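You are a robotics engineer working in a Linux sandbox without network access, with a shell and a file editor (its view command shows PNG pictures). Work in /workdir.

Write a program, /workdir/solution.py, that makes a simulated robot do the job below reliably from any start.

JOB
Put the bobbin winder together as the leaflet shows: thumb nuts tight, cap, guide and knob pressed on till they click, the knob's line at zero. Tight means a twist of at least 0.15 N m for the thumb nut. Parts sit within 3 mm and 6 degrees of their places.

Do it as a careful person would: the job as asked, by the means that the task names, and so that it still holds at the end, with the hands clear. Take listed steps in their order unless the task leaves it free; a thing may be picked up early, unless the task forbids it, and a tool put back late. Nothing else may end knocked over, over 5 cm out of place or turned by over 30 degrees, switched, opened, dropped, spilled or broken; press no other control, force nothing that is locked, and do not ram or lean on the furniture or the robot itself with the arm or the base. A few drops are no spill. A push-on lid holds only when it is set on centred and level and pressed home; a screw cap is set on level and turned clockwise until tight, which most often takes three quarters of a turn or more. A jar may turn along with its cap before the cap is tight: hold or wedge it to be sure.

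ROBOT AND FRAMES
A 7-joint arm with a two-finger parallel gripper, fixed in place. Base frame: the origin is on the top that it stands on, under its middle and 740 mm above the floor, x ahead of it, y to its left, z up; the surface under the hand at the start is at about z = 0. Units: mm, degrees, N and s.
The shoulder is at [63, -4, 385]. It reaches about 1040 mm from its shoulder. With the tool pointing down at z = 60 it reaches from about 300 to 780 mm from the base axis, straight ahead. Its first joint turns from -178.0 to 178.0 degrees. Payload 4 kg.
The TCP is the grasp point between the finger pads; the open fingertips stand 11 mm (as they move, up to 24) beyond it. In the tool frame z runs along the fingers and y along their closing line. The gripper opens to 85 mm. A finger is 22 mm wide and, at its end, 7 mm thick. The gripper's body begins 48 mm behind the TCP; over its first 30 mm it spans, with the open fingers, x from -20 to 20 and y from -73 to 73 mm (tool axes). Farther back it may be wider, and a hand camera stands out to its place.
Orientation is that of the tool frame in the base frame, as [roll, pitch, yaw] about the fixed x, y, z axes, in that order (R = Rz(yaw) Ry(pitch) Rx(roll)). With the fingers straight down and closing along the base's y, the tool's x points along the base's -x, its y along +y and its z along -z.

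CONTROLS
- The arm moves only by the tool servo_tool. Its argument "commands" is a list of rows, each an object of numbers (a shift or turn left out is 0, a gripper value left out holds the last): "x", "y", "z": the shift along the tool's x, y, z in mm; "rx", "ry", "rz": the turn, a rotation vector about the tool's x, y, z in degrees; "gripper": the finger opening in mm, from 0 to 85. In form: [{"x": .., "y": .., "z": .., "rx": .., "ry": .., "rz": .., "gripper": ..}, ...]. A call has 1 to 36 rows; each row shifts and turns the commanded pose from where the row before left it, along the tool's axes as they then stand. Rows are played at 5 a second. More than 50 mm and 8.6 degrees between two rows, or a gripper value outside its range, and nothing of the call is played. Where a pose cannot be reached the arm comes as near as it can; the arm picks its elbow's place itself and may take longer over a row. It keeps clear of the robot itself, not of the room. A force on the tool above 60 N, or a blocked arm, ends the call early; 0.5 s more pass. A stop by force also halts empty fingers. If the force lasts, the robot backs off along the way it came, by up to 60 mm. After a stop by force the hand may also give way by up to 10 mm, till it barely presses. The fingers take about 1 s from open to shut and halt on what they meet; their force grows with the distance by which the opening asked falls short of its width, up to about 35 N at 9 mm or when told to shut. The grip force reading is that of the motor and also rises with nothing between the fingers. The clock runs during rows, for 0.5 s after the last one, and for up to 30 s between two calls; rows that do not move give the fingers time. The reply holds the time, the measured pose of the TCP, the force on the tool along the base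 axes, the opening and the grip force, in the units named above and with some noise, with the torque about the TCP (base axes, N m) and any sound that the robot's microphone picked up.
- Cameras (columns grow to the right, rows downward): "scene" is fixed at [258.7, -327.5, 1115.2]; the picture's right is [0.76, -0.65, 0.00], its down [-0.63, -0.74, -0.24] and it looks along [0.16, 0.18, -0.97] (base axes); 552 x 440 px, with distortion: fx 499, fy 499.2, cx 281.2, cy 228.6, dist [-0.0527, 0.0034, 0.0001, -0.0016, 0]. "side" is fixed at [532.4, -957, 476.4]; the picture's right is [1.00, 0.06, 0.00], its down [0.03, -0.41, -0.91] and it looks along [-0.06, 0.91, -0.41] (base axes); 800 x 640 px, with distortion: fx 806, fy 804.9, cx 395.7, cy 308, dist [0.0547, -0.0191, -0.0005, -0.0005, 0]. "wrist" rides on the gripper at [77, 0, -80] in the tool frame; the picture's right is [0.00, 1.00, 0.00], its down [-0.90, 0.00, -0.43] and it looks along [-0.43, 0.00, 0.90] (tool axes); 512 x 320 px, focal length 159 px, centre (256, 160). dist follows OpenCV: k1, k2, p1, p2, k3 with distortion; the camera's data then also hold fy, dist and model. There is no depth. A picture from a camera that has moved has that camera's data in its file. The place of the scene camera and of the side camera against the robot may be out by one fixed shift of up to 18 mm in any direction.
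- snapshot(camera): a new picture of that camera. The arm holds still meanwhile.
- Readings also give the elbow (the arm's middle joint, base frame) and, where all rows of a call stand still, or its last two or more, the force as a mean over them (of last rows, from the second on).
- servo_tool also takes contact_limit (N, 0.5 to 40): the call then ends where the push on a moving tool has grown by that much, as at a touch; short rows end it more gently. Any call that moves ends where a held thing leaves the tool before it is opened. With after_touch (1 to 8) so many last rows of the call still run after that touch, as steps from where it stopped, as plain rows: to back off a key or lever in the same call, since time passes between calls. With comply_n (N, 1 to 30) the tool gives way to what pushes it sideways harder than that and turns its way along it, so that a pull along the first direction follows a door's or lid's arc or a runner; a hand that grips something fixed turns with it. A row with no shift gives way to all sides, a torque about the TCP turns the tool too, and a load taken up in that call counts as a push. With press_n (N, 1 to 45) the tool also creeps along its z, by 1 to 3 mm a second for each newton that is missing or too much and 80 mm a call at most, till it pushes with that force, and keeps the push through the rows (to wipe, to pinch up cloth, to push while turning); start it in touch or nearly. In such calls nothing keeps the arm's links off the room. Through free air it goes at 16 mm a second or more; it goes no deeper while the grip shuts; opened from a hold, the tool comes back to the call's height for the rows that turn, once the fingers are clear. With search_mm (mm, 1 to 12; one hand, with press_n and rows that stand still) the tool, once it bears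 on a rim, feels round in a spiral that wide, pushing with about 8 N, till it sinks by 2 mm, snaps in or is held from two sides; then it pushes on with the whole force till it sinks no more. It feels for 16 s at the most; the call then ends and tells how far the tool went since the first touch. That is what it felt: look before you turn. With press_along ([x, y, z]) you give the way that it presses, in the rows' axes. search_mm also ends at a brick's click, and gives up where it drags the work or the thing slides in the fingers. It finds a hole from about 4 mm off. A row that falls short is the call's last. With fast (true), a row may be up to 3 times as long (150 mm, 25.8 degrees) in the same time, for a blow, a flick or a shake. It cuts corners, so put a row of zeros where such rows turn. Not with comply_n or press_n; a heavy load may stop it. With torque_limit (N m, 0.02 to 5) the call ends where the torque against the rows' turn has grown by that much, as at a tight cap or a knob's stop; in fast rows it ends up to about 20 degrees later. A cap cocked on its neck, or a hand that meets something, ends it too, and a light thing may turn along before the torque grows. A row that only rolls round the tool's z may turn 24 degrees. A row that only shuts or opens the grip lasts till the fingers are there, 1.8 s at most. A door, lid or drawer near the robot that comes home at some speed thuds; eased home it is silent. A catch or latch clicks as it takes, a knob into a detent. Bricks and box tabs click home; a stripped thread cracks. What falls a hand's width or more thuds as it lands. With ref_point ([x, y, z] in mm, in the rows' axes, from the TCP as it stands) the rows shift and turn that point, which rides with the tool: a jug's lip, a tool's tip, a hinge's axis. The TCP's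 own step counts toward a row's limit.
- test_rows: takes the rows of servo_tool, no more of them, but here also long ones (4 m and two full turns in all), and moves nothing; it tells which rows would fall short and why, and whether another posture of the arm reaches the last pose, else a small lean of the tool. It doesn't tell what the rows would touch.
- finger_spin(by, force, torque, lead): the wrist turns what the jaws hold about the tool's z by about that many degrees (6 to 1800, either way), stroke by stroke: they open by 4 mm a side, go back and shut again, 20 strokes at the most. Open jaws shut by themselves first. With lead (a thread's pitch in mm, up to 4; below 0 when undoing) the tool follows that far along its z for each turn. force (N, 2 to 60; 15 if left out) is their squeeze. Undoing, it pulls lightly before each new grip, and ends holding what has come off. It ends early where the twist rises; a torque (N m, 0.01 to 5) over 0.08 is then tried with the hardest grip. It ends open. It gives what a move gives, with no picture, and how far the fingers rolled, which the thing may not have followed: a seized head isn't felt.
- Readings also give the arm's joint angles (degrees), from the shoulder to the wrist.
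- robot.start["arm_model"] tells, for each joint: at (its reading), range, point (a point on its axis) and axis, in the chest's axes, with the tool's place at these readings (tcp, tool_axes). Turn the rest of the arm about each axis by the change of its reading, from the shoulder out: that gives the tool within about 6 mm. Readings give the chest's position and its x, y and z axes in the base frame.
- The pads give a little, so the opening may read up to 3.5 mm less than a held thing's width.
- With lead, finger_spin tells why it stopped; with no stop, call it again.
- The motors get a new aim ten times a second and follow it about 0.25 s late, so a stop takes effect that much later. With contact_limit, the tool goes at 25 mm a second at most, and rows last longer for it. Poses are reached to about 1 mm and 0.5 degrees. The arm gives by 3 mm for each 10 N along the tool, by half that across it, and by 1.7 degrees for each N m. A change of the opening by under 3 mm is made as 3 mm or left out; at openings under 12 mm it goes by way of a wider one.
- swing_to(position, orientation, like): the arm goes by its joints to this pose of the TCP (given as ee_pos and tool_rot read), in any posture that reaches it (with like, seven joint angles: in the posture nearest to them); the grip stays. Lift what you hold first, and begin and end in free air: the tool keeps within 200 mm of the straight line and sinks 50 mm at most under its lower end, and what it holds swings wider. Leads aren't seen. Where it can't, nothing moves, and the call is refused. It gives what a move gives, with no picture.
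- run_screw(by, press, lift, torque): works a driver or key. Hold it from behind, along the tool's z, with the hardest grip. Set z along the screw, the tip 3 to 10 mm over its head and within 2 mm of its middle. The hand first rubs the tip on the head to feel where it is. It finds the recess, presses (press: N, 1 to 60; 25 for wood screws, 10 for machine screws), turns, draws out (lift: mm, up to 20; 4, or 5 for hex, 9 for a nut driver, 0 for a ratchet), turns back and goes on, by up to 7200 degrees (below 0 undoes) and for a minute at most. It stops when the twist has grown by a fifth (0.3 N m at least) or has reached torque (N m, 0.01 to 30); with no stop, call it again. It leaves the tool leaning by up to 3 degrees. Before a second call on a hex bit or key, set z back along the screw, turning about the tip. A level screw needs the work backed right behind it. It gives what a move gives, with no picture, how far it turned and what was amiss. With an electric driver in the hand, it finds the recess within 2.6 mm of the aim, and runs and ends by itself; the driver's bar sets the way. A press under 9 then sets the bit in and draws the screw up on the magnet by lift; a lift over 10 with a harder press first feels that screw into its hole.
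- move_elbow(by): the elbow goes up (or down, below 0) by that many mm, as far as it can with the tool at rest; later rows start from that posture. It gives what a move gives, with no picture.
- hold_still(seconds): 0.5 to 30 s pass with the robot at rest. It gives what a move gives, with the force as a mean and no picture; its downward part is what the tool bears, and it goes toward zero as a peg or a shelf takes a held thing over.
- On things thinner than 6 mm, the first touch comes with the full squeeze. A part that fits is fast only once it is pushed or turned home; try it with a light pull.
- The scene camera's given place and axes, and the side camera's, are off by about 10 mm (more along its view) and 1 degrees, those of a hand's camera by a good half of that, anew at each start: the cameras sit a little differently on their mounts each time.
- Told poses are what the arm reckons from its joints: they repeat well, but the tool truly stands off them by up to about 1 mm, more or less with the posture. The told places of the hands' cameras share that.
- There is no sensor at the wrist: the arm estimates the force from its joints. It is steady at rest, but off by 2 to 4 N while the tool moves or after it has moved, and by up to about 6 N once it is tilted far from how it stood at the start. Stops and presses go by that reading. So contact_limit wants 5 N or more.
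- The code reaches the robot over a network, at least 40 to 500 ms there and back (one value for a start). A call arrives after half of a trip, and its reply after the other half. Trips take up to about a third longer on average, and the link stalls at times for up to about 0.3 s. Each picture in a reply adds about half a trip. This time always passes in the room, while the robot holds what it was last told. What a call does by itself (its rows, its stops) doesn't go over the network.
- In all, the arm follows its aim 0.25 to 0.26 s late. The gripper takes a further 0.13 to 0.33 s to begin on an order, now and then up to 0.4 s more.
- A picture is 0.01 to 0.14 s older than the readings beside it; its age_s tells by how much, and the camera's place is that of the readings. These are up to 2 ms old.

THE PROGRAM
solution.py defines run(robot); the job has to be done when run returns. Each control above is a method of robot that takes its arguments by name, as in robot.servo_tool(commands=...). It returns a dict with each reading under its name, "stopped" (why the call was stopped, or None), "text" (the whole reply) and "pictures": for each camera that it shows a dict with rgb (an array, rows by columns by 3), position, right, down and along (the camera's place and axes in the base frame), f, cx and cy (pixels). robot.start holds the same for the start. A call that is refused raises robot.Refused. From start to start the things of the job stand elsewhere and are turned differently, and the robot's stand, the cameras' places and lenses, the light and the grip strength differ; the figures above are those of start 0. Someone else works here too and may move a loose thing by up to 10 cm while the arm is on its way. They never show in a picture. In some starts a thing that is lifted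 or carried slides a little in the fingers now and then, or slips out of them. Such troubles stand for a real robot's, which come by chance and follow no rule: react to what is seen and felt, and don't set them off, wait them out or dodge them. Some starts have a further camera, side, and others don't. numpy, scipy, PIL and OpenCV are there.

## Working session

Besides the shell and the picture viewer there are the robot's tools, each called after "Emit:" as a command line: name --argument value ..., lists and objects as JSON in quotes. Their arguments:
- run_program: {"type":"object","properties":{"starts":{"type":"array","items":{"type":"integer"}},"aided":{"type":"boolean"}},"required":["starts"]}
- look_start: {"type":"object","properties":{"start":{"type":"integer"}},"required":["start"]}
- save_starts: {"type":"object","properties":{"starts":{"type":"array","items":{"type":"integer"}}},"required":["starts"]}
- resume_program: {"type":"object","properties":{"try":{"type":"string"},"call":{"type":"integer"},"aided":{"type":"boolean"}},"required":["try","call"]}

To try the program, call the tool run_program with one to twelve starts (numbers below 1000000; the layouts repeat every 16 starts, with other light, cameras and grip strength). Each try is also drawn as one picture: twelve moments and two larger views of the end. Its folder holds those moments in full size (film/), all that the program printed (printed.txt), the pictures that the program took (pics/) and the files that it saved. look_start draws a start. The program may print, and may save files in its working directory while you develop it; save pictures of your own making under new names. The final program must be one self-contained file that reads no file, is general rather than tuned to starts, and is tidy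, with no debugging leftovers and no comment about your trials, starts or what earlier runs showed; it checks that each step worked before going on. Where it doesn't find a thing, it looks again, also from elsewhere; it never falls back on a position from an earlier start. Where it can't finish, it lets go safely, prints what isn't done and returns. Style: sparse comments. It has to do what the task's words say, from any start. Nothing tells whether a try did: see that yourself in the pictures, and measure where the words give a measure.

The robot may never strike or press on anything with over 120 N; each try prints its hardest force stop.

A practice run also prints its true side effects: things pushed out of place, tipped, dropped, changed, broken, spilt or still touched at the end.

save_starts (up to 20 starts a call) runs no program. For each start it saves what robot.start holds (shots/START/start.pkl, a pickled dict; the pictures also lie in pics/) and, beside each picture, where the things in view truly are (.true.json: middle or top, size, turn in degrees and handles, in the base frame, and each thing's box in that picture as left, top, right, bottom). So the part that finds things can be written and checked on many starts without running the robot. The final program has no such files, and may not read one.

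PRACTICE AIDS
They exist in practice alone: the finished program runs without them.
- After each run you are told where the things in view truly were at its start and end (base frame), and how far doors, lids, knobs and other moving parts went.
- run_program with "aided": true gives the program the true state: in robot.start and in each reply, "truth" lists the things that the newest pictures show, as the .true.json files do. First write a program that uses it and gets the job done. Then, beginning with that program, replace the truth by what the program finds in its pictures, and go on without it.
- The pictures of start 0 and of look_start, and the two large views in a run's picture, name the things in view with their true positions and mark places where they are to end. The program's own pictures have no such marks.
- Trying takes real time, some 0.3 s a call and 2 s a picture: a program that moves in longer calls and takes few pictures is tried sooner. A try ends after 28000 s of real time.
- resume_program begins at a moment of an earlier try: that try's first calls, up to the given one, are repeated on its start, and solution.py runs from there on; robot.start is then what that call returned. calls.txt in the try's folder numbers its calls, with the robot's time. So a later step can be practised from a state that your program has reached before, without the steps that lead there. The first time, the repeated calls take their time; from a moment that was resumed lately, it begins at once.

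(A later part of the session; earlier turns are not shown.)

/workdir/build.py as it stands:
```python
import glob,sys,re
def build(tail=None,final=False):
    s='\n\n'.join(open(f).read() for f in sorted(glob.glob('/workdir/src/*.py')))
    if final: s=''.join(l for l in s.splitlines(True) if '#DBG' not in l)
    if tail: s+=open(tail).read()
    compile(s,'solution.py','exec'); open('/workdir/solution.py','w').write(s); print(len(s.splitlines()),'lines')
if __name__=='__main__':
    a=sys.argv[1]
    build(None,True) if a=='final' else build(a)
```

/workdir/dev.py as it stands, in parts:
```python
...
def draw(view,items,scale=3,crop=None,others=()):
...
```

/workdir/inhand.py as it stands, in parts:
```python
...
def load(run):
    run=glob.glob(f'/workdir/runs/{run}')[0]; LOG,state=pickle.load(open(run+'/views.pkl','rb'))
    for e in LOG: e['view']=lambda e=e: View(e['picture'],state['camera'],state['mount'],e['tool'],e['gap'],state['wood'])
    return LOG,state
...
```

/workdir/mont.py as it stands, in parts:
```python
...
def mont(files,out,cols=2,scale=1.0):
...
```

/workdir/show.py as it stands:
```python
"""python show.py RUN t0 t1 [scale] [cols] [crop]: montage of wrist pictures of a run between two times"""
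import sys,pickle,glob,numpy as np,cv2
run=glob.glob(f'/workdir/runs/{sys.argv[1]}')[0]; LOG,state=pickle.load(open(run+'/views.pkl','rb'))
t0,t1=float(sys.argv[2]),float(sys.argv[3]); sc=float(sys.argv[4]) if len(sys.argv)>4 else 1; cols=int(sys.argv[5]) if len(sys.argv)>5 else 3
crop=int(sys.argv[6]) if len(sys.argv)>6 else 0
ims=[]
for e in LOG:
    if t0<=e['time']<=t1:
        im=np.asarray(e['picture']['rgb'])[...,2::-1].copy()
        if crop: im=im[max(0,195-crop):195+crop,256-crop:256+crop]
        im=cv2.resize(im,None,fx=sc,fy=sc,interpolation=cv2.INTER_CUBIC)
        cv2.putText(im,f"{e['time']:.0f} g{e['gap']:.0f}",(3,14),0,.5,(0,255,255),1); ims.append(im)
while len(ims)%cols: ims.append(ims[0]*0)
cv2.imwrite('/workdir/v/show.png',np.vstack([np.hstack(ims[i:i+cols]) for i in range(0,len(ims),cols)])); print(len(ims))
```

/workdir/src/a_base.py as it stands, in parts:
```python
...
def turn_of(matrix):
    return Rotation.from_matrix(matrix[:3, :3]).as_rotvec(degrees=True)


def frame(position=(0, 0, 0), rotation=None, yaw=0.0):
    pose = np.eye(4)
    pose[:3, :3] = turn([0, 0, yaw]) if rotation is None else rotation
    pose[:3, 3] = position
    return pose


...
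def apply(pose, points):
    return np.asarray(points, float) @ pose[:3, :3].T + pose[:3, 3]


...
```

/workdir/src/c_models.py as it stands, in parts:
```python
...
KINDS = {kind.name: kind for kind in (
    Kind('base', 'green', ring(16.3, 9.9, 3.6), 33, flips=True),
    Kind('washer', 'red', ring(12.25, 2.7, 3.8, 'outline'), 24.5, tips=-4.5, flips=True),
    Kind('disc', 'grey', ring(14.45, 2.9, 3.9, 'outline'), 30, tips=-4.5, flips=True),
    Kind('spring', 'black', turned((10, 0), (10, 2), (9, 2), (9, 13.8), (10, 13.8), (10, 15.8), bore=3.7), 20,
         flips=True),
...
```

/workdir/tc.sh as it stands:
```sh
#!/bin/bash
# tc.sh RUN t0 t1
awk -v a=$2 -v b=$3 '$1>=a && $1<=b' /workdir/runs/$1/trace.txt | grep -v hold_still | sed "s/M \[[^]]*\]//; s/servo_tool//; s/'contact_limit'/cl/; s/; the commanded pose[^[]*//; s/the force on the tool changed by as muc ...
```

View /workdir/v/show.png

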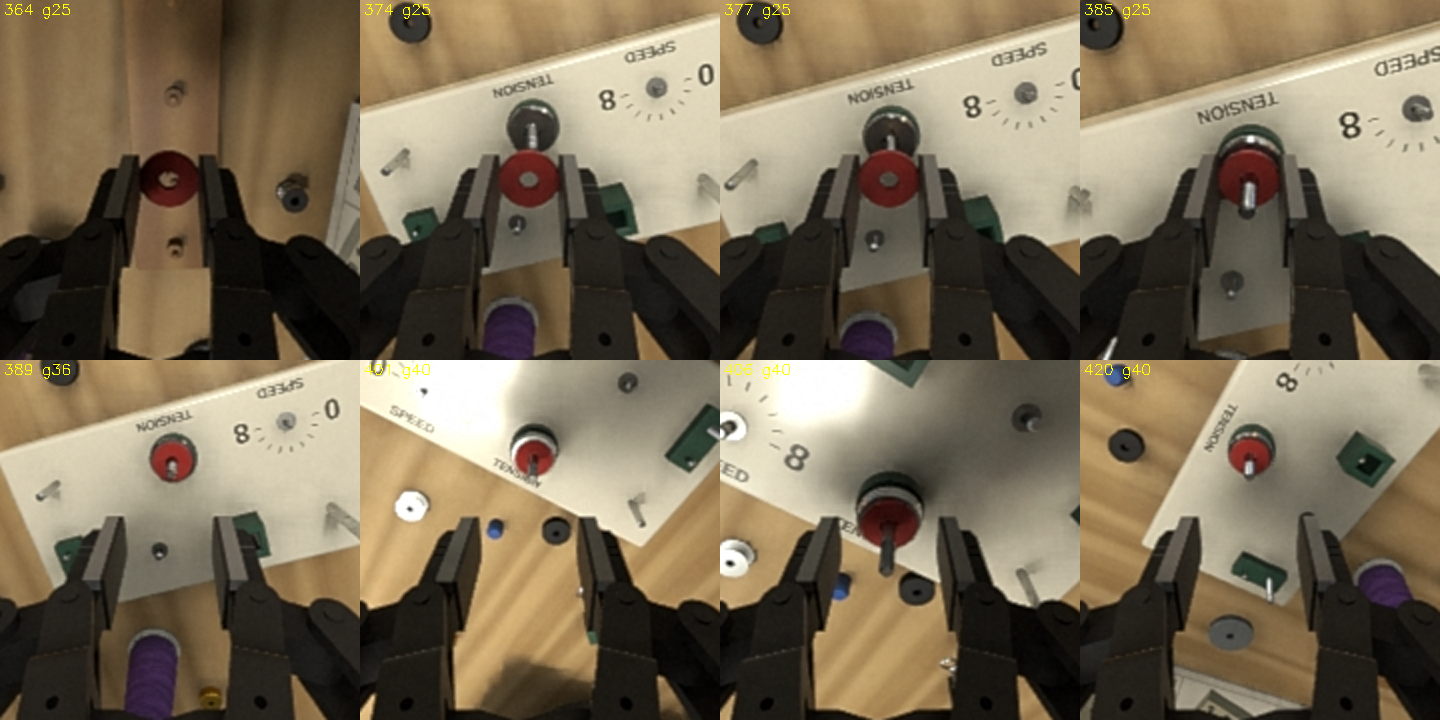

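```bash
cd /workdir; cat src/d_vision.py
```

```text
# ---------------------------------------------------------------- pictures

def camera_pose(picture):
    axes = np.stack([picture['right'], picture['down'], picture['along']], 1)
    return frame(picture['position'], Rotation.from_matrix(axes).as_matrix())


def sample(image, pixels, border=cv2.BORDER_REPLICATE):
    flat = pixels.reshape(-1, 2).astype(np.float32)
    width = 1024
    grid = np.resize(flat, (len(flat) // width + 1, width, 2))
    values = cv2.remap(image, grid, None, cv2.INTER_LINEAR, borderMode=border)
    return values.reshape(-1, *image.shape[2:])[:len(flat)].reshape(pixels.shape[:-1] + image.shape[2:])


def tint_of(rgb):
    """Red and blue against green, which light and shade leave nearly alone."""
    logs = np.log(cv2.GaussianBlur(np.asarray(rgb)[..., :3].astype(np.float32), (0, 0), 0.8) + 8)
    return np.stack([logs[..., 0] - logs[..., 1], logs[..., 2] - logs[..., 1]], -1)


class View:
    """A picture from the hand's camera; tints are taken against that of the bench."""

    def __init__(self, picture, camera, mount, tool, gap, wood):
        self.told = tool @ camera
        self.pose = self.told @ mount
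        self.tool, self.gap = tool, gap
        self.focal, self.centre = picture['f'], np.array([picture['cx'], picture['cy']]) - 0.5
        self.rgb = np.asarray(picture['rgb'])[..., :3].astype(np.float32)
        self.size = np.array(self.rgb.shape[1::-1])
        self.smooth = cv2.GaussianBlur(self.rgb, (0, 0), 0.5)
        self.tint, self.light = tint_of(self.rgb) - np.float32(wood), self.smooth.mean(-1)
        deeper, across = self.tint @ np.float32([0.45, -0.89]), self.tint @ np.float32([0.89, 0.45])
        self.wood = np.hypot(np.where(deeper > 0, deeper / 0.19, deeper / 0.11), across / 0.095) < 1
        self.colours = {}
        self.hand = Shape([piece for bounds in hand_boxes(gap)[:10] for piece in box(*bounds)])
        self.covered = cv2.dilate(self.mask([(self.hand, tool)]), np.ones((5, 5))) > 0

    def mask(self, things):
        image = np.zeros(self.light.shape, np.uint8)
        for shape, pose in things:
            for piece in shape.pieces:
                corners = self.project(apply(pose, np.vstack([piece.low, piece.high])))
                cv2.fillConvexPoly(image, cv2.convexHull((corners * 8).round().astype(np.int32)), 1, shift=3)
        return image

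    def coloured(self, name):
        if not self.colours:
            red, blue, wood = self.tint[..., 0], self.tint[..., 1], self.wood.astype(np.float32)
            usual = np.median(self.light[self.wood]) if self.wood.any() else self.light.mean()
            near, weight = (cv2.blur(image, (41, 41)) for image in (self.light * wood, wood))
            light = self.light * (weight + 0.01) / (near + 0.01 * usual)
            plain = (blue > 0.13) & (blue < 0.45) & (red > -0.3) & (red < 0.1)
            self.colours = {'red': (red > 0.27) & (blue > -0.12), 'green': (red < -0.27) & (blue < 0.33),
                            'blue': (blue > 0.45) & (red < -0.12), 'purple': (blue > 0.42) & (red > -0.08),
                            'yellow': (blue < -0.27) | ((light > 1.3) & (blue < 0.1) & ~self.wood),
                            'black': plain & (light < 0.62), 'grey': plain & (light > 0.45),
                            'white': plain & (light > 0.85), 'plain': plain, 'glare': self.light > 232}
        return self.colours[name]

    def share(self, mask, points):
        return sample(mask.astype(np.float32), self.project(points)).mean()

    def moved(self, tool):
        """The same camera with the hand elsewhere, to tell what it would show."""
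        view = copy.copy(self)
        view.pose, view.tool = tool @ inv(self.tool) @ self.pose, tool
        return view

    def cutout(self):
        """The same view with no edges but those of the bare bench."""
        view = copy.copy(self)
        view.smooth = cv2.GaussianBlur(self.wood.astype(np.float32), (0, 0), 1)[..., None] * np.float32([60, 60])
        return view

    @property
    def eye(self):
        return self.pose[:3, 3]

    def project(self, points):
        local = (points - self.eye) @ self.pose[:3, :3]
        return local[..., :2] / np.maximum(local[..., 2:], 1.0) * self.focal + self.centre

    def on_level(self, pixels, z):
        """Where the rays through these pixels meet the level z."""
        flat = (np.asarray(pixels, float) - self.centre) / self.focal
        rays = np.concatenate([flat, np.ones_like(flat[..., :1])], -1) @ self.pose[:3, :3].T
        return self.eye + rays * (z - self.eye[2]) / np.minimum(rays[..., 2:], -1e-3)

    def grain(self, point):
        """The size of a pixel at this point."""
        return max((point - self.eye) @ self.pose[:3, 2], 1.0) / self.focal

    def shows(self, points, others=(), border=3, shrink=-1.5):
        pixels = self.project(points)
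        seen = ((pixels > border) & (pixels < self.size - 1 - border)).all(-1)
        columns, rows = pixels[seen].round().astype(int).T
        hand = [(self.hand, self.tool)] if self.covered[rows, columns].any() else []
        for shape, pose in [*hand, *others]:
            back, index = inv(pose), np.nonzero(seen)[0]
            if len(index):
                seen[index] = ~shape.hides(apply(back, self.eye), apply(back, points[index]), shrink)
        return seen


class Outline:
    """The visible edges of a shape in one view."""

    def __init__(self, view, shape, pose, others=(), step=1.5):
        self.view = view
        eye = apply(inv(pose), view.eye)
        points, tangents, outer = shape.contour(eye, step * view.grain(apply(pose, shape.middle)))
        clear = ~shape.hides(eye, points, 0.12)
        points, tangents, outer = points[clear], tangents[clear], outer[clear]
        seen = view.shows(apply(pose, points), others)
        self.share = seen.mean() if len(seen) else 0.0
        self.points, self.outer = points[seen], outer[seen]
        run = self.pixels(pose, tangents[seen] * 0.1) - self.pixels(pose)
        self.normals = run[:, ::-1] * [1, -1] / np.maximum(norm(run, axis=1), 1e-9)[:, None]

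    def pixels(self, pose, offset=0.0):
        return self.view.project(apply(pose, self.points + offset))

    def gradient(self, pixels, normals, half):
        """The slope of the picture across these points, and its brightness there."""
        a, b = (sample(self.view.smooth, pixels + s * normals) for s in (half, -half))
        return norm(a - b, axis=-1) / (2 * half), norm(a + b, axis=-1) / 2 + 40

    def strength(self, poses, half):
        """For each pose, how well edges in the picture back each point up, summed."""
        points = np.einsum('kij,nj->kni', poses[:, :3, :3], self.points) + poses[:, None, :3, 3]
        value = np.divide(*self.gradient(self.view.project(points), self.normals, half))
        return (value / (value + 0.054 / half)).sum(1)

    def find(self, pose, reach):
        """The nearest strong edge across each point: its pixel and a weight, 0 where there is none."""
        offsets = np.arange(-reach - 0.5, reach + 0.51, 0.25)
        base = self.pixels(pose)
        normals = self.normals[:, None]
        value, brightness = self.gradient(base[:, None] + offsets[:, None] * normals, normals, 0.6)
        middle, contrast = value[:, 2:-2], (value / brightness)[:, 2:-2]
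        peaks = (middle >= value[:, 1:-3]) & (middle >= value[:, 3:-1]) & (contrast > 0.025)
        liked = peaks * contrast * np.exp(-(offsets[2:-2] / reach) ** 2)
        rows, best = np.arange(len(base)), liked.argmax(1) + 2
        left, top, right = (value[rows, best + k] for k in (-2, 0, 2))
        fine = np.clip(0.25 * (right - left) / np.maximum(2 * top - left - right, 1e-6), -0.3, 0.3)
        found = (peaks * contrast)[rows, best - 2]
        return base + (offsets[best] + fine)[:, None] * self.normals, found / (found + 0.06)

    def misses(self, pose, targets):
        return ((self.pixels(pose) - targets) * self.normals).sum(1)


def agreement(weights, misses):
    """The share of the edges that were found where they should be."""
    return np.mean(np.minimum(weights / 0.5, 1) * np.exp(-(misses / 0.7) ** 2)) if len(weights) else 0.0


def outer_agreement(view, shape, pose):
    line = Outline(view, shape, pose)
    if not line.outer.any():
        return 0.0
    targets, weights = line.find(pose, 1)
    return agreement(weights[line.outer], line.misses(pose, targets)[line.outer])


def outlines(views, shape, pose, others=(), step=1.5):
    found = [Outline(view, shape, pose, others, step) for view in views]
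    return [outline for outline in found if len(outline.points) >= 4]


def best_shift(views, shape, pose, shifts, others=(), step=2.5, half=0.9):
    """The shift that lays the shape's edges best on those of the pictures, and its score."""
    lines = outlines(views, shape, pose, others, step)
    if not lines:
        return pose, 0.0
    poses = np.repeat(pose[None], len(shifts), 0)
    poses[:, :3, 3] += shifts
    score = sum(line.strength(poses, half) for line in lines) / sum(len(line.points) for line in lines)
    return poses[score.argmax()], score.max()


def level_grid(reach, step):
    ticks = np.arange(-(reach // step), reach // step + 1) * step
    return np.array([(x, y, 0) for x in ticks for y in ticks if np.hypot(x, y) <= reach + 1e-6])


def refine(views, shape, pose, slack, others=(), reaches=(2.5, 1.5, 1, 1), axes=np.eye(3), step=1.5,
           pivot=(0, 0, 0)):
    """Fits the pose to the pictures' edges; slack is the leeway of its six freedoms along axes.

    Returns the pose and its agreement with the edges.
    """
    basis = np.kron(np.eye(2), axes) * np.asarray(slack, float)
    start, back = pose @ frame(pivot), inv(frame(pivot))
    state, quality, lines = np.zeros(6), 0.0, []
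    for number, reach in enumerate(reaches):
        if number < 2:
            lines = outlines(views, shape, pose, others, step)
        if not lines:
            break
        targets, weights = zip(*(line.find(pose, reach) for line in lines))
        weight = np.concatenate(weights)

        def misses(values):
            moved = nudged(start, basis @ values) @ back
            return np.concatenate([line.misses(moved, t) for line, t in zip(lines, targets)])

        miss = misses(state)
        slope = np.stack([(misses(state + d) - miss) / 0.01 if s else 0 * miss
                          for d, s in zip(np.eye(6) * 0.01, slack)], 1)
        change = np.zeros(6)
        for _ in range(4):
            w = 2 * weight / (1 + ((miss + slope @ change) / (0.35 * reach)) ** 2)
            change = -np.linalg.solve(slope.T @ (w[:, None] * slope) + np.eye(6), slope.T @ (w * miss) + state)
        state = state + change
        pose = nudged(start, basis @ state) @ back
        quality = agreement(weight, miss + slope @ change)
    return pose, quality


def track(views, shape, pose, others, least):
    """Fits a big thing that stands on the bench, seeking ever wider if it has moved; None if that fails."""
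    middle = frame(shape.middle)
    grain = views[0].grain(apply(pose, shape.middle))
    for reach, spacing, swing in ((0, 1, 0), (16, 2, 3), (120, 5, 30)):
        guesses = [best_shift(views, shape, pose @ middle @ frame(yaw=yaw) @ inv(middle), level_grid(reach, spacing),
                              others, 2 + spacing, max(0.6 * spacing / grain, 0.9)) for yaw in range(-swing, swing + 1, 3)]
        found = max(guesses, key=lambda guess: guess[1])[0]
        if reach:
            found = refine(views, shape, found, (4, 4, 0, 0, 0, 2), others, (4, 3, 2), step=3, pivot=shape.middle)[0]
        found, quality = refine(views, shape, found, (1.5, 1.5, 0.6, 0, 0, 0.5), others, step=2, pivot=shape.middle)
        print('   track', len(shape.pieces), reach, round(quality, 2), (found - pose)[:3, 3].round(1), turn_of(inv(pose) @ found)[2].round(2))  #DBG
        if quality > least:
            return found
    return None
```

```bash
cd /workdir; cat src/e_finding.py
```

```text
# ---------------------------------------------------------------- finding things

def wood_tint(tint):
    """The commonest tint that could be the bench's."""
    edges = [np.arange(0.1, 0.42, 0.01), np.arange(-0.58, -0.22, 0.01)]
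    counts = np.histogram2d(tint[..., 0].ravel(), tint[..., 1].ravel(), edges)[0]
    counts = cv2.GaussianBlur(counts, (0, 0), 1.5, borderType=cv2.BORDER_CONSTANT)
    peaks = np.argwhere((counts == cv2.dilate(counts, np.ones((7, 7)))) & (counts > 0.25 * counts.max()))
    tints = peaks * 0.01 + [0.105, -0.575]
    return tints[np.argmin(tints[:, 1] - 0.5 * tints[:, 0])]


def wood_seen(view):
    """Points on the rim of the bench top as far as this view shows it."""
    mask = cv2.erode((view.wood & ~view.covered).astype(np.uint8), np.ones((3, 3)))
    rims = [c[:, 0] for c in cv2.findContours(mask, cv2.RETR_EXTERNAL, cv2.CHAIN_APPROX_NONE)[0]
            if cv2.contourArea(c) > 1500]
    points = view.on_level(np.vstack(rims + [np.zeros((0, 2))]), 0)
    return points[norm(points - view.eye, axis=1) < 3 * view.eye[2], :2]


def hull(points):
    return cv2.convexHull(np.asarray(points, np.float32))[:, 0].astype(float)


def sides_of(polygon):
    """Outward normals and offsets of a convex polygon."""
    run = np.roll(polygon, -1, 0) - polygon
    normals = run[:, ::-1] * [1, -1] / norm(run, axis=1)[:, None]
    return normals, (normals * polygon).sum(1)


def inside(polygon, points):
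    """How deep the points lie inside a convex polygon."""
    normals, offsets = sides_of(polygon)
    return (offsets - points[..., :2] @ normals.T).min(-1)


class Plan:
    """What the views say about a level grid over the bench."""

    def __init__(self, views, bench, cell):
        self.views, self.cell, self.corner = views, cell, bench.min(0) - 60
        xs, ys = (np.arange(a, b + 60, cell) for a, b in zip(self.corner, bench.max(0)))
        self.points = np.stack([*np.meshgrid(xs, ys), np.zeros((len(ys), len(xs)))], -1)

    def share(self, test, z):
        """In what share of the views each cell at this height passes the test."""
        hits = seen = 0
        for view in self.views:
            layers = (np.dstack([test(view), np.ones_like(view.wood)]) & ~view.covered[..., None]).astype(np.float32)
            values = sample(layers, view.project(self.points + z * UP), cv2.BORDER_CONSTANT)
            hits, seen = hits + values[..., 0], seen + values[..., 1]
        return hits / (seen + 0.05)

    def match(self, layers, span, yaws, count=1):
        """The best poses for a pattern; layers are maps with the zones of the pattern that they should fill."""
        ticks = np.arange(-(span // self.cell), span // self.cell + 1) * self.cell
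        x, y = np.meshgrid(ticks, ticks)
        found = []
        for yaw in yaws:
            c, s = np.cos(np.radians(yaw)), np.sin(np.radians(yaw))
            score = 1
            for values, zone in layers:
                kernel = zone(c * x + s * y, c * y - s * x).astype(np.float32)
                score = score * cv2.filter2D(values.astype(np.float32), -1, kernel / kernel.sum(),
                                             borderType=cv2.BORDER_CONSTANT)
            best = np.unravel_index(score.argmax(), score.shape)
            found.append((score[best], frame(self.points[best], yaw=yaw)))
        return sorted(found, key=lambda entry: -entry[0])[:count]


def is_pale(view):
    return (norm(view.tint - [-0.14, 0.22], axis=-1) < 0.17) & (view.light > 45) & ~view.wood


def find_housing(views, bench):
    plan = Plan(views, bench, 5)
    bare = np.minimum(plan.share(lambda view: view.wood, 30) * 2, 1)
    body = plan.share(lambda view: is_pale(view) | view.coloured('green'), 45)

    def beyond(x, y):
        return np.maximum(abs(x) - 130, abs(y) - 70)

    score, pose = plan.match([(body, lambda x, y: beyond(x, y) < 0),
                              (bare, lambda x, y: abs(beyond(x, y) - 15) < 12)], 190, range(0, 180, 3))[0]
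    green = cv2.GaussianBlur(plan.share(lambda view: view.coloured('green'), 65), (0, 0), 3)

    def greenness(option):
        spots = apply(option, [[*SOCKET, 0], [100, 26, 0]])[:, :2]
        return sample(green, (spots - plan.corner) / plan.cell).sum()

    return max((pose, pose @ frame(yaw=180)), key=greenness) if score > 0.3 else None


def find_leaflet(views, bench, housing):
    plan = Plan(views, bench, 8)
    bare = np.minimum(plan.share(lambda view: view.wood, 0) * 2, 1)
    bare[norm((plan.points - housing[:3, 3])[..., :2], axis=-1) < 110] = 1
    low, high = (plan.share(is_pale, z) for z in (30, 170))
    foot = (1 - bare) * (inside(bench, plan.points) > 60)
    score, pose = plan.match([(foot, lambda x, y: (abs(x) < 205) & (abs(y - 14) < 14)),
                              (bare, lambda x, y: ((abs(x) < 245) & (abs(y + 14) < 14))
                               | ((abs(abs(x) - 232) < 14) & (abs(y) < 30))),
                              (low, lambda x, y: (abs(x) < 205) & (abs(y - 30 * LEAFLET_SLOPE) < 8)),
                              (high, lambda x, y: (abs(x) < 205) & (abs(y - 170 * LEAFLET_SLOPE) < 8))],
                             260, range(0, 360, 3))[0]
    return refit_leaflet(views, pose) if score > 0.1 else None


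def refit_leaflet(views, pose):
    views = [view.cutout() for view in views]
    pose = best_shift(views, LEAFLET, pose, level_grid(30, 4), step=6, half=2)[0]
    return refine(views, LEAFLET, pose, (8, 8, 0, 0, 0, 3), reaches=(6, 4, 3, 2), step=5)[0]


def calibrate(views, housing, mount):
    """Where the camera truly sits on the hand, from views of the housing taken with different turns."""
    for reach in (24, 4):
        shifts = np.vstack([level_grid(reach, reach / 7) + z * UP for z in np.linspace(-0.6, 0.6, 5) * reach])
        sightings = []
        for view in views:
            pose = best_shift([view], HOUSING, housing, shifts, half=max(reach / 6 / view.grain(housing[:3, 3]), 0.9))[0]
            pose, quality = refine([view], HOUSING, pose, (5, 5, 8, 0.6, 0.6, 2), reaches=(4, 3, 2, 1.5, 1, 1))
            if quality > 0.4 and Outline(view, HOUSING, pose).share > 0.55:
                sightings.append((view.told, inv(view.pose) @ pose, view.grain(pose[:3, 3])))
        if len(sightings) < 3:
            return None

        def misses(values):
            back = inv(nudged(housing, values[6:]) @ frame(DECK * UP))
            offs = [back @ told @ nudged(np.eye(4), values[:6]) @ seen @ frame(DECK * UP) for told, seen, _ in sightings]
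            pose = nudged(housing, values[6:])
            return np.concatenate([np.r_[off[:3, 3] / [0.25, 0.25, 0.4], turn_of(off) / [0.15, 0.15, 0.1]] / grain
                                   for off, (_, _, grain) in zip(offs, sightings)]
                                  + [values[:6] / [10, 10, 10, 0.7, 0.7, 0.7], [pose[2, 3] / 0.4], pose[2, :2] / 0.002])

        values = least_squares(misses, np.r_[mount[:3, 3], turn_of(mount), np.zeros(6)], loss='soft_l1').x
        mount, housing = nudged(np.eye(4), values[:6]), nudged(housing, values[6:])
        for view in views:
            view.pose = view.told @ mount
    return mount, frame(housing[:3, 3], yaw=heading(housing[:, 0]))


def find_rack(views, bench, others):
    plan = Plan(views, bench, 4)

    def over(name):
        return lambda x, y: np.hypot(abs(x + 140 - np.mean(PEGS[name])) - 60, y) < 11

    board = plan.share(lambda view: view.tint[..., 0] > 0.06, 12)
    score, pose = plan.match([(plan.share(lambda view: view.coloured('red'), 26), over('washer')),
                              (plan.share(lambda view: view.coloured('grey'), 26), over('disc')),
                              (board, lambda x, y: (abs(x + 25) < 135) & (abs(abs(y) - 23) < 7))],
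                             165, range(0, 360, 3))[0]
    if score < 0.02:
        return None
    return refine(views, FULL_RACK, pose @ frame([-140, 0, 0]), (4, 4, 0, 0, 0, 2), others, (2.5, 2, 1.5, 1), step=2.5)[0]


def grown(mask, pixels):
    return cv2.dilate(mask, cv2.getStructuringElement(cv2.MORPH_ELLIPSE, (2 * pixels + 1,) * 2)) > 0


def blobs(view, known, bench):
    """Colours, middles and sizes of the patches on the bench that no known thing explains."""
    free = ~grown(view.mask(known), 2) & ~view.covered
    for colour in ('purple', 'red', 'green', 'blue', 'yellow', 'plain'):
        mask = (view.coloured(colour) & free).astype(np.uint8)
        mask = cv2.morphologyEx(cv2.morphologyEx(mask, cv2.MORPH_CLOSE, np.ones((2, 2))), cv2.MORPH_OPEN, np.ones((3, 3)))
        free &= ~grown(mask, 2)
        _, _, stats, middles = cv2.connectedComponentsWithStats(mask)
        for (*corner, width, height, area), middle in zip(stats[1:], middles[1:]):
            point = view.on_level(middle, 8)
            area = area * view.grain(point) ** 2 * (view.pose[:3, 2] @ (point - view.eye)) / norm(point - view.eye)
            whole = min(corner) > 0 and (np.add(corner, [width, height]) < view.size).all()
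            if whole and inside(bench, point) > 8 and norm(point - view.eye) < 2.2 * view.eye[2] and 60 < area < 7000:
                yield colour, middle, area


def best_views(views, points, others, count=3):
    """The closest views that show most of the points."""
    chosen = []
    for view in sorted(views, key=lambda view: norm(points[0] - view.eye)):
        if len(chosen) == count or chosen and norm(points[0] - view.eye) > 1.5 * norm(points[0] - chosen[0].eye):
            break
        if view.shows(points, others, shrink=0).mean() > 0.7:
            chosen.append(view)
    return chosen


def colour_match(view, kind, pose):
    """From 0 to 1: whether the part's colour fills its outline and ends there."""
    family, core = view.coloured('plain' if kind.colour in PLAIN else kind.colour), apply(pose, kind.core)
    if core[:, 2].min() > DECK - 8:
        return min(1.0, 0.15 + view.share(family | view.coloured('glare'), core) / 0.6)
    body = view.mask([(kind.shape, pose)])
    rim = grown(body, 3) & ~grown(body, 1) & ~view.covered
    fill = view.share(view.coloured(kind.colour) | view.coloured('glare'), core)
    if kind.colour == 'black':
        # Sheen turns black to grey.
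        fill = max(fill, 0.35 * view.share(family, core))
    alike = abs(np.log((view.light + 10) / (np.median(sample(view.light, view.project(core))) + 10))) < 0.35
    spill = (family & alike)[rim].mean() if rim.any() else 1.0
    return min(1.0, 0.15 + fill / 0.6) * (1 - spill) ** 2


def hole_match(view, kind, pose):
    """For a part with a blind hole: 1 unless a dark middle shows at the wrong end, or none at the right one."""
    eye = apply(inv(pose), view.eye)
    end = np.clip(eye[2], 0, kind.height)
    if not kind.blind or abs(eye[2] - end) < 0.35 * norm(eye) or view.grain(pose[:3, 3]) > 1.5:
        return 1.0
    middle, rim = (sample(view.light, view.project(apply(pose, circle(radius, end)))) for radius in (1, 0.35 * kind.width))
    return 1.0 if (middle.min() < 0.55 * np.median(rim)) == (end == 0) else 0.6


def line_turn(view, top):
    """How the bright line on the knob's top is turned against that face's frame, and its contrast."""
    ahead, across = np.meshgrid(np.arange(2.5, 10.1, 0.5), np.arange(-5, 5.1, 0.25))

    def strip(yaw, side=0.0):
        """The brightness along a radius, and how each row stands out from those 2.5 mm to its sides."""
        points = apply(top @ frame(yaw=yaw), np.dstack([ahead, across + side, 0 * ahead]))
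        values = sample(view.light, view.project(points))
        ridge = np.percentile(values[10:-10] - np.maximum(values[:-20], values[20:]), 25, axis=1)
        return values, ridge / (values[10:-10].mean(1) + 10)

    yaw = max(range(0, 360, 3), key=lambda yaw: strip(yaw)[1].max())
    side = across[10 + strip(yaw)[1].argmax(), 0]
    for _ in range(4):
        values = strip(yaw, side)[0][11:-11]
        bright = np.maximum(values - 0.5 * values[5:-5].max(0) - 0.5 * np.percentile(values, 10), 0) + 1e-6
        slope, offset = siegelslopes((bright * across[11:-11]).sum(0) / bright.sum(0), ahead[0])
        yaw, side = yaw + np.degrees(np.arctan(slope)), side + offset
    return yaw, strip(yaw, side)[1][10]


def by_its_line(views, pose, others):
    """The knob's pose, turned to where its line points if the views show that."""
    top, total = pose @ frame(17.8 * UP), 0
    for view in views:
        eye = apply(inv(top), view.eye)
        if eye[2] > 0.33 * norm(eye):
            yaw, contrast = line_turn(view, top)
            if contrast > 0.15 and view.shows(apply(top @ frame(yaw=yaw), np.outer([2, 5, 8, 11], [1, 0, 0])), others).all():
                total += np.exp(1j * np.radians(yaw)) * (eye[2] / norm(eye) / view.grain(top[:3, 3])) ** 2
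    return pose @ frame(yaw=np.angle(total, deg=True))


def judge(views, kind, pose, others, slack=(2, 2, 0.5, 0, 0, 8)):
    """Fits a resting part to the views; returns a score from 0 to 1 and the pose."""
    round_and_upright = not kind.period and abs(pose[2, 2]) > 0.99
    slack = (*slack[:5], 0 if round_and_upright else slack[5])
    pose, quality = refine(views, kind.shape, pose, slack, others, (2, 1.5, 1, 1), pivot=kind.centre)
    if kind.lined and quality > 0.5:
        pose = by_its_line(views, pose, others)
    return quality * np.mean([colour_match(view, kind, pose) * hole_match(view, kind, pose) for view in views]), pose


def guesses_near(views, kind, stance, spot, reach, others=()):
    """For each turn of a part that rests so near the spot, its likeliest pose and a rough score."""
    period = (180 if kind.flips and kind.period < 360 else 360) if stance == 'lying' else kind.period
    shifts = level_grid(reach, max(0.9 * views[0].grain(spot), 1.2))
    poses = [kind.resting(turn([0, 0, yaw]) @ kind.stances[stance], spot)
             for yaw in np.arange(0, max(period, 1), 8 if kind.shape.radius > 50 else 15)]
    return [best_shift(views, kind.shape, pose, shifts, others) for pose in poses]


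def best_of(guesses, count, views, kind, others, *slack):
    fits = [judge(views, kind, pose, others, *slack) for pose, _ in sorted(guesses, key=lambda guess: -guess[1])[:count]]
    return max(fits, key=lambda fit: fit[0], default=(0.0, None))


def identify(view, views, kinds, colour, pixel, area, others):
    """The kinds that a patch could be, each with its best score and pose."""
    views = best_views(views, view.on_level(pixel, 10) + np.vstack([level_grid(10, 10), 15 * UP]), others) or [view]
    options = {}
    for kind in kinds:
        if kind.colour != colour and not (colour == 'plain' and kind.colour in PLAIN):
            continue
        for stance, rotation in kind.stances.items():
            spot = view.on_level(pixel, apply(kind.resting(rotation), kind.centre)[2]) * [1, 1, 0]
            if fits_patch(view, kind, kind.resting(rotation, spot), area):
                guesses = guesses_near(views[:2], kind, stance, spot, 7)
                score, pose = best_of(guesses, 3 if stance == kind.usual else 1, views, kind, others)
                score *= 1 if stance == kind.usual else 0.85
                if score > options.get(kind, (0.1,))[0]:
                    options[kind] = score, pose
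    return options


def seek(views, kind, spot, reach, others):
    """The best score and pose for a part that rests in any stance near the spot, clear of other things."""
    fits = []
    for stance in kind.stances:
        guesses = sorted(guesses_near(views, kind, stance, spot, reach, others), key=lambda guess: -guess[1])
        free = (guess for guess in guesses if not any(overlap((kind.shape, guess[0]), other) for other in others))
        fits.append(best_of(itertools.islice(free, 3), 3, views, kind, others))
    return max(fits, key=lambda fit: fit[0])


def seek_leaning(views, kind, spot, reach, others):
    """The best score and pose for a part that rests against something."""
    step, shifts = 7 if kind.shape.radius > 50 else 15, level_grid(reach, 2)
    poses = [kind.resting(turn([0, 0, yaw]) @ turn([lean, 0, 0]), spot)
             for lean in range(step, 90 if kind.flips else 180, step) for yaw in range(0, 360, step)]
    guesses = [best_shift(views, kind.shape, pose, shifts, others, 4, 1.3) for pose in poses]
    fit = best_of(guesses, 8, views, kind, others, (2, 2, 3, 6, 6, 6))
    print('   leaning', round(float(fit[0]), 2), int(lean_of(fit[1])))  #DBG
    return fit


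def overlap(one, other):
    """Whether either of two placed shapes reaches into the other."""
    if norm(np.subtract(*(apply(pose, shape.middle) for shape, pose in (one, other)))) > one[0].radius + other[0].radius:
        return False
    for (shape, pose), (guest, place) in ((one, other), (other, one)):
        points = apply(inv(pose) @ place, guest.skin())
        points = points[norm(points - shape.middle, axis=1) < shape.radius]
        if any((points @ piece.normals.T < piece.offsets - 1.2).all(1).any() for piece in shape.pieces):
            return True
    return False


def fits_patch(view, kind, pose, area):
    """Whether the part, so placed, is about the size and the shade of the patch."""
    core = apply(pose, kind.core)
    ray = core.mean(0) - view.eye
    size = cv2.contourArea(cv2.convexHull(view.project(core).astype(np.float32))) / 0.75 ** 2
    size *= view.grain(core.mean(0)) ** 2 * (view.pose[:3, 2] @ ray) / norm(ray)
    return 0.25 < area / size < (9 if kind.name == 'bobbin' else 3)
```

```bash
cd /workdir; sed -n '200,240p' runs/035_start123/log.txt | cut -c1-130; python show.py 035_start123 1066 1125 2 4 90
```

```text
nut t 1054.7 nothing [ 651. -216.    9.] lean 0.0 tilt 0.0 cost 0.0 
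   review {'nut': 0.44, 'holder': 0.2} [ 648.1 -217.4    8.9]
   near 0.38 [-0.5  0.1  0.1] -0.2 
   measure 0.21 [-0.8  0.2 -0.6  0. ] | 0.69 [ 0.  -0.   4.8 -7.9] SLID 
   measure 0.58 [-0.2 -0.1 -0.1  0. ] | 0.55 [ 0.1 -0.  -0.6  0. ]  
   track 20 0 0.77 [ 0.2 -0.1  0.2] -0.04
   measure 0.46 [-0.3 -0.  -0.2  0. ] | 0.44 [ 0.1  0.  -0.5  0.1]  
   track 20 0 0.76 [-0.2 -0.   0.3] -0.03
   enter 0.0  -5.0 off [-0.   0.1] F [0.8, 1.0, -0.4]
   track 20 0 0.83 [ 0.  -0.1  0.2] -0.1
   on pin 0.04 [ 0.1 -0.1 -0.1] | 0.06 [ 0.4 -0.3  7.8] 10.0 False 
   on pin 0.02 [ 0.2 -0.2 -1. ] | 0.03 [-0.  -0.1  0.1] 14.0 False 
   TROUBLE 1104.0 the part is not on its pin
   new guide 0.35 [-29. 159.   7.] 90.0
   track 20 0 0.75 [-0.2 -0.1  0.1] 0.08
   on pin 0.03 [-0.3 -0.4  1.1] | 0.04 [-0.1 -0.4  0.7] 13.0 False 
   hint nut 0.56 [516.  17.  63.]
   leaning 0.57 172
   settled 0.53 (array([518.,  16.,  59.]), np.float64(180.0))  3
nut t 1329.5 nothing [518.  16.  59.] lean 180.0 tilt 45.0 cost 0.7 stage
   review {'nut': 0.29} [517.1  19.2  59. ]
   leaning 0.54 174
   settled 0.52 (array([518.,  17.,  59.]), np.float64(180.0))  3
nut t 1357.4 nothing [518.  17.  59.] lean 180.0 tilt 45.0 cost 0.7 stage
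   review {'nut': 0.43} [517.4  16.8  59. ]
   near 0.48 [-0.1 -0.3 -0.7] 67.5 
   measure 0.74 [ 0.1 -0.3  0.1  0.1] | 0.74 [ 0.1 -0.3  0.1  0.1]  
   measure 0.63 [ 0.5  0.3  0.4 -0. ] | 0.65 [ 0.6  0.2  0.6 -0. ]  
   settled 0.62 (array([ 632., -183.,   12.]), np.float64(90.0))  3
   gone guide [773. -55.   7.]
nut t 1420.5 nothing [ 632. -183.   12.] lean 90.0 tilt -35.0 cost 0.8 stage
   review {'nut': 0.42} [ 632.9 -176.6   12.1]
nut t 1435.5 nothing [ 631. -185.    9.] lean 0.0 tilt 0.0 cost 0.0 
   review {'nut': 0.54, 'holder': 0.13} [ 630.7 -182.3    9.1]
nut t 1440.5 nothing [ 632. -183.   12.] lean 90.0 tilt -35.0 cost 0.8 stage
   review {'nut': 0.44, 'holder': 0.29} [ 633.3 -177.3   11.9]
   near 0.42 [ 0.3  1.1 -0.1] 11.9 
   measure 0.39 [ 0.3 -0.1  0.2 -0. ] | 0.73 [ -1.1  -0.1  -1.5 -29.1] SLID 
   TROUBLE 1457.0 there is no place to set it down
   measure 0.57 [-0.5 -0.1 -0.3  0. ] | 0.65 [-0.1 -0.1 -0.2  4.4]  
   settled 0.63 (array([ 386., -326.,   12.]), np.float64(90.0))  3
12
```

View /workdir/v/show.png

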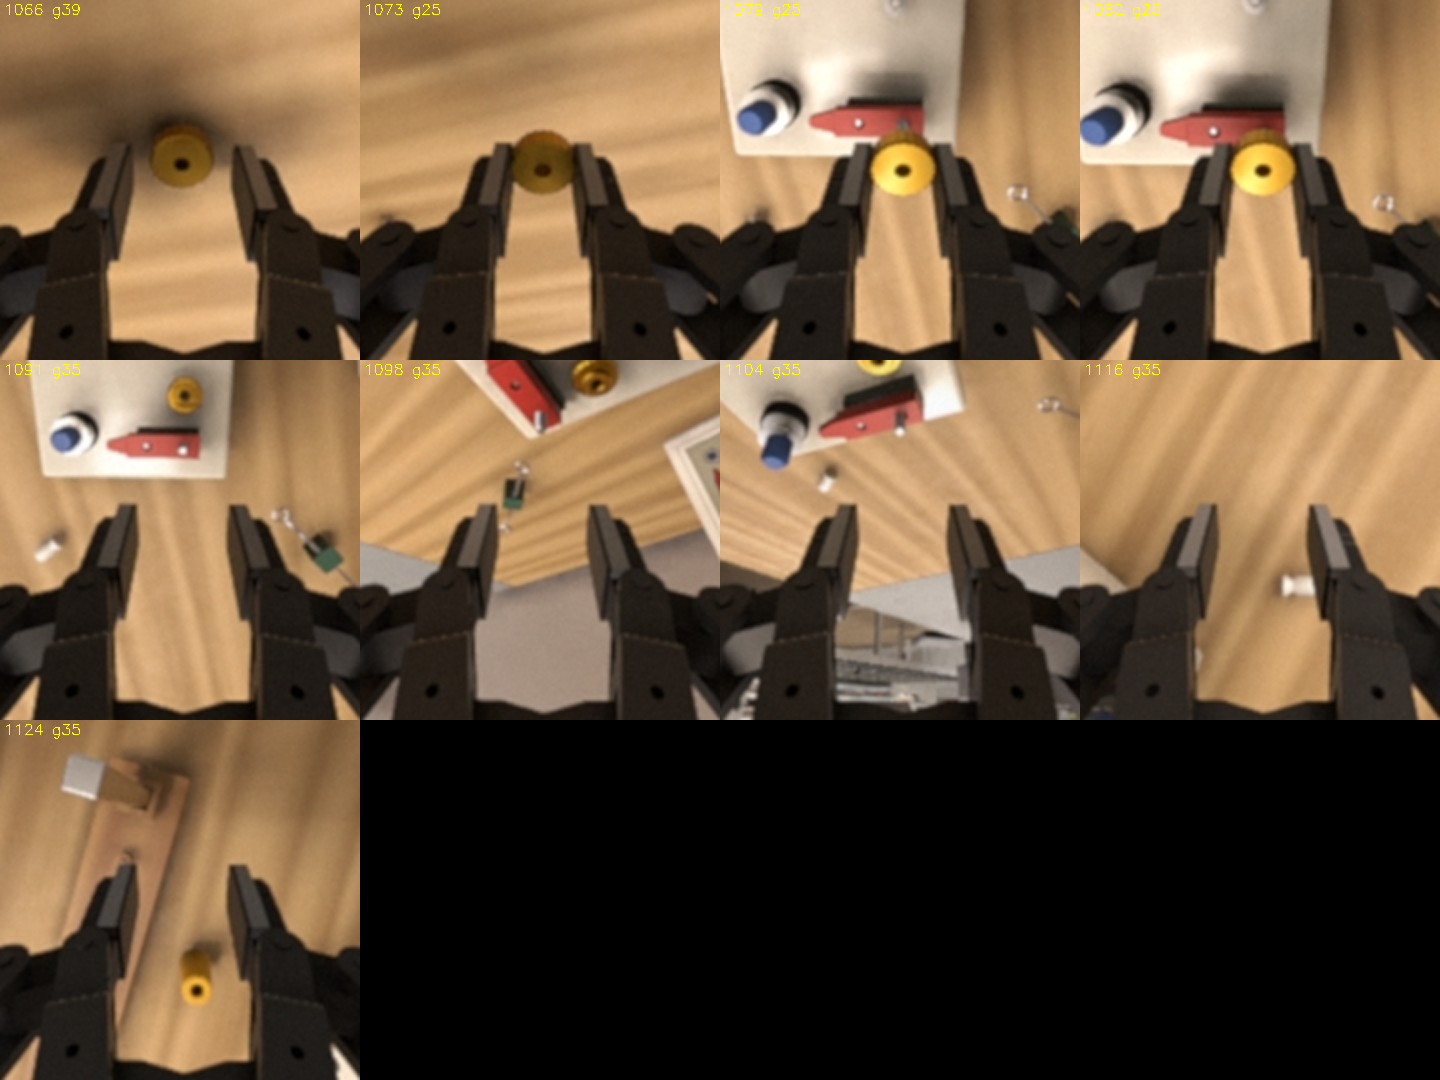

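```bash
cd /workdir; ./tc.sh 035_start123 1060 1092 150; cat inhand.py | head -50
```

```text
1060.0 swing_to 0 {} [651.0, -215.8, 102.2] F [0.9, 1.2, -1.1]  gap 39.3 0.1  [-20, 61, 0, 63, 0, 56, 50]
1065.1  16 {cl: 8} [648.3, -217.9, 31.0] F [-0.4, 0.5, -1.5]  gap 39.3 0.0  
1067.5  3 {cl: 8} [647.8, -217.4, 27.2] F [0.3, 0.7, -1.2]  gap 39.3 0.0  
1069.1  1 {} [647.8, -217.3, 27.1] F [0.2, 0.7, -1.3]  gap 24.8 42.8  
1070.1  2 {cl: 15} [646.8, -216.4, 32.1] F [0.4, 1.3, -1.5]  gap 24.8 42.9  
1072.0  6 {} [647.5, -217.3, 107.6] F [0.0, 0.6, -0.2]  gap 24.8 43.2  
1078.3 swing_to 0 {} [535.5, -14.6, 142.5] F [0.3, 1.1, -1.5]  gap 24.8 42.4  [-6, 44, 0, 94, -9, 47, 134]
1081.0  4 {cl: 8} [535.7, -14.8, 127.6] F [0.2, 0.4, -1.8]  gap 24.8 42.9  
1083.7  4 {cl: 8} [535.2, -14.1, 120.4] F [0.4, 0.3, -1.4]  gap 24.8 42.6  
1085.5  6 {cl: 6} [535.4, -14.4, 113.0] F [0.8, 1.0, -0.4]  gap 24.8 42.7  
1086.9  3 {cl: 6} [535.4, -14.6, 113.0] F [0.6, 1.0, -0.3]  gap 24.8 43.2 row 3: FORCE; the commanded pos [] 
1088.1  1 {} [535.4, -14.5, 112.9] F [0.8, 1.1, -0.7]  gap 35.3 0.1  
1089.7  5 {} [540.4, -23.2, 187.6] F [0.7, 0.3, -0.7]  gap 35.3 0.0  
from dev import *
import sys
def load(run):
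    run=glob.glob(f'/workdir/runs/{run}')[0]; LOG,state=pickle.load(open(run+'/views.pkl','rb'))
    for e in LOG: e['view']=lambda e=e: View(e['picture'],state['camera'],state['mount'],e['tool'],e['gap'],state['wood'])
    return LOG,state
if __name__=='__main__':
    LOG,state=load(sys.argv[1]); rows=[]
    for step in map(int,sys.argv[2].split(',')):
        idx=[i for i,e in enumerate(LOG) if e['step']==step and e['hold'] is not None][:3]; kind=STEPS[step].kind
        hold=LOG[idx[0]]['hold']; ims=[]
        v=LOG[idx[0]-1]['view'](); c=apply(v.tool@hold,kind.centre)-4*v.tool[:3,2]*-1
        ims.append(draw(v,[],5,(c,28)))
        for k,i in enumerate(idx):
            v=LOG[i]['view'](); c=apply(v.tool@hold,kind.centre)
            if k==0: ims.append(draw(v,[],5,(c,28)))
            ims.append(draw(v,[(kind.shape,v.tool@hold)],5,(c,28)))
        rows+=ims+[ims[0]*0]*(5-len(ims))
    mont(rows,'v/show.png',5)
```

```bash
cd /workdir; cat > t42.py <<'EOF'
from inhand import *
LOG,S=load('035_start123'); kind=KINDS['nut']; ims=[]
E=[e for e in LOG if 1060<e['time']<1086]
print([(e['time'],e['hold'] is not None) for e in E])
held=[e for e in E if e['hold'] is not None]
for e in E[1:]:
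    v=e['view'](); h=held[0]['taken'] if e['hold'] is None else e['taken']
    c=apply(v.tool@held[0]['taken'],kind.centre)
    ims.append((draw(v,[],6,(c,26)),draw(v,[(kind.shape,v.tool@h@frame([0,0,-4*(e['hold'] is None)]))],6,(c,26))))
    print(e['time'],h[:3,3].round(1),turn_of(h).round(0))
mont([a for a,b in ims]+[b for a,b in ims],'v/show.png',len(ims))
EOF
python build.py tail_dev.py; OMP_NUM_THREADS=1 timeout 200 python t42.py
```

```text
2446 lines
[(1061.0, False), (1066.2, False), (1073.1, True), (1079.4, True), (1082.1, True)]
1066.2 [-0.2  0.  27.3] [180.   0.  -0.]
1073.1 [-0.2  0.  27.3] [180.   0.  -0.]
1079.4 [-1.1 -0.  32. ] [179.   0.  12.]
1082.1 [-1.1 -0.  32. ] [179.   0.  12.]
```

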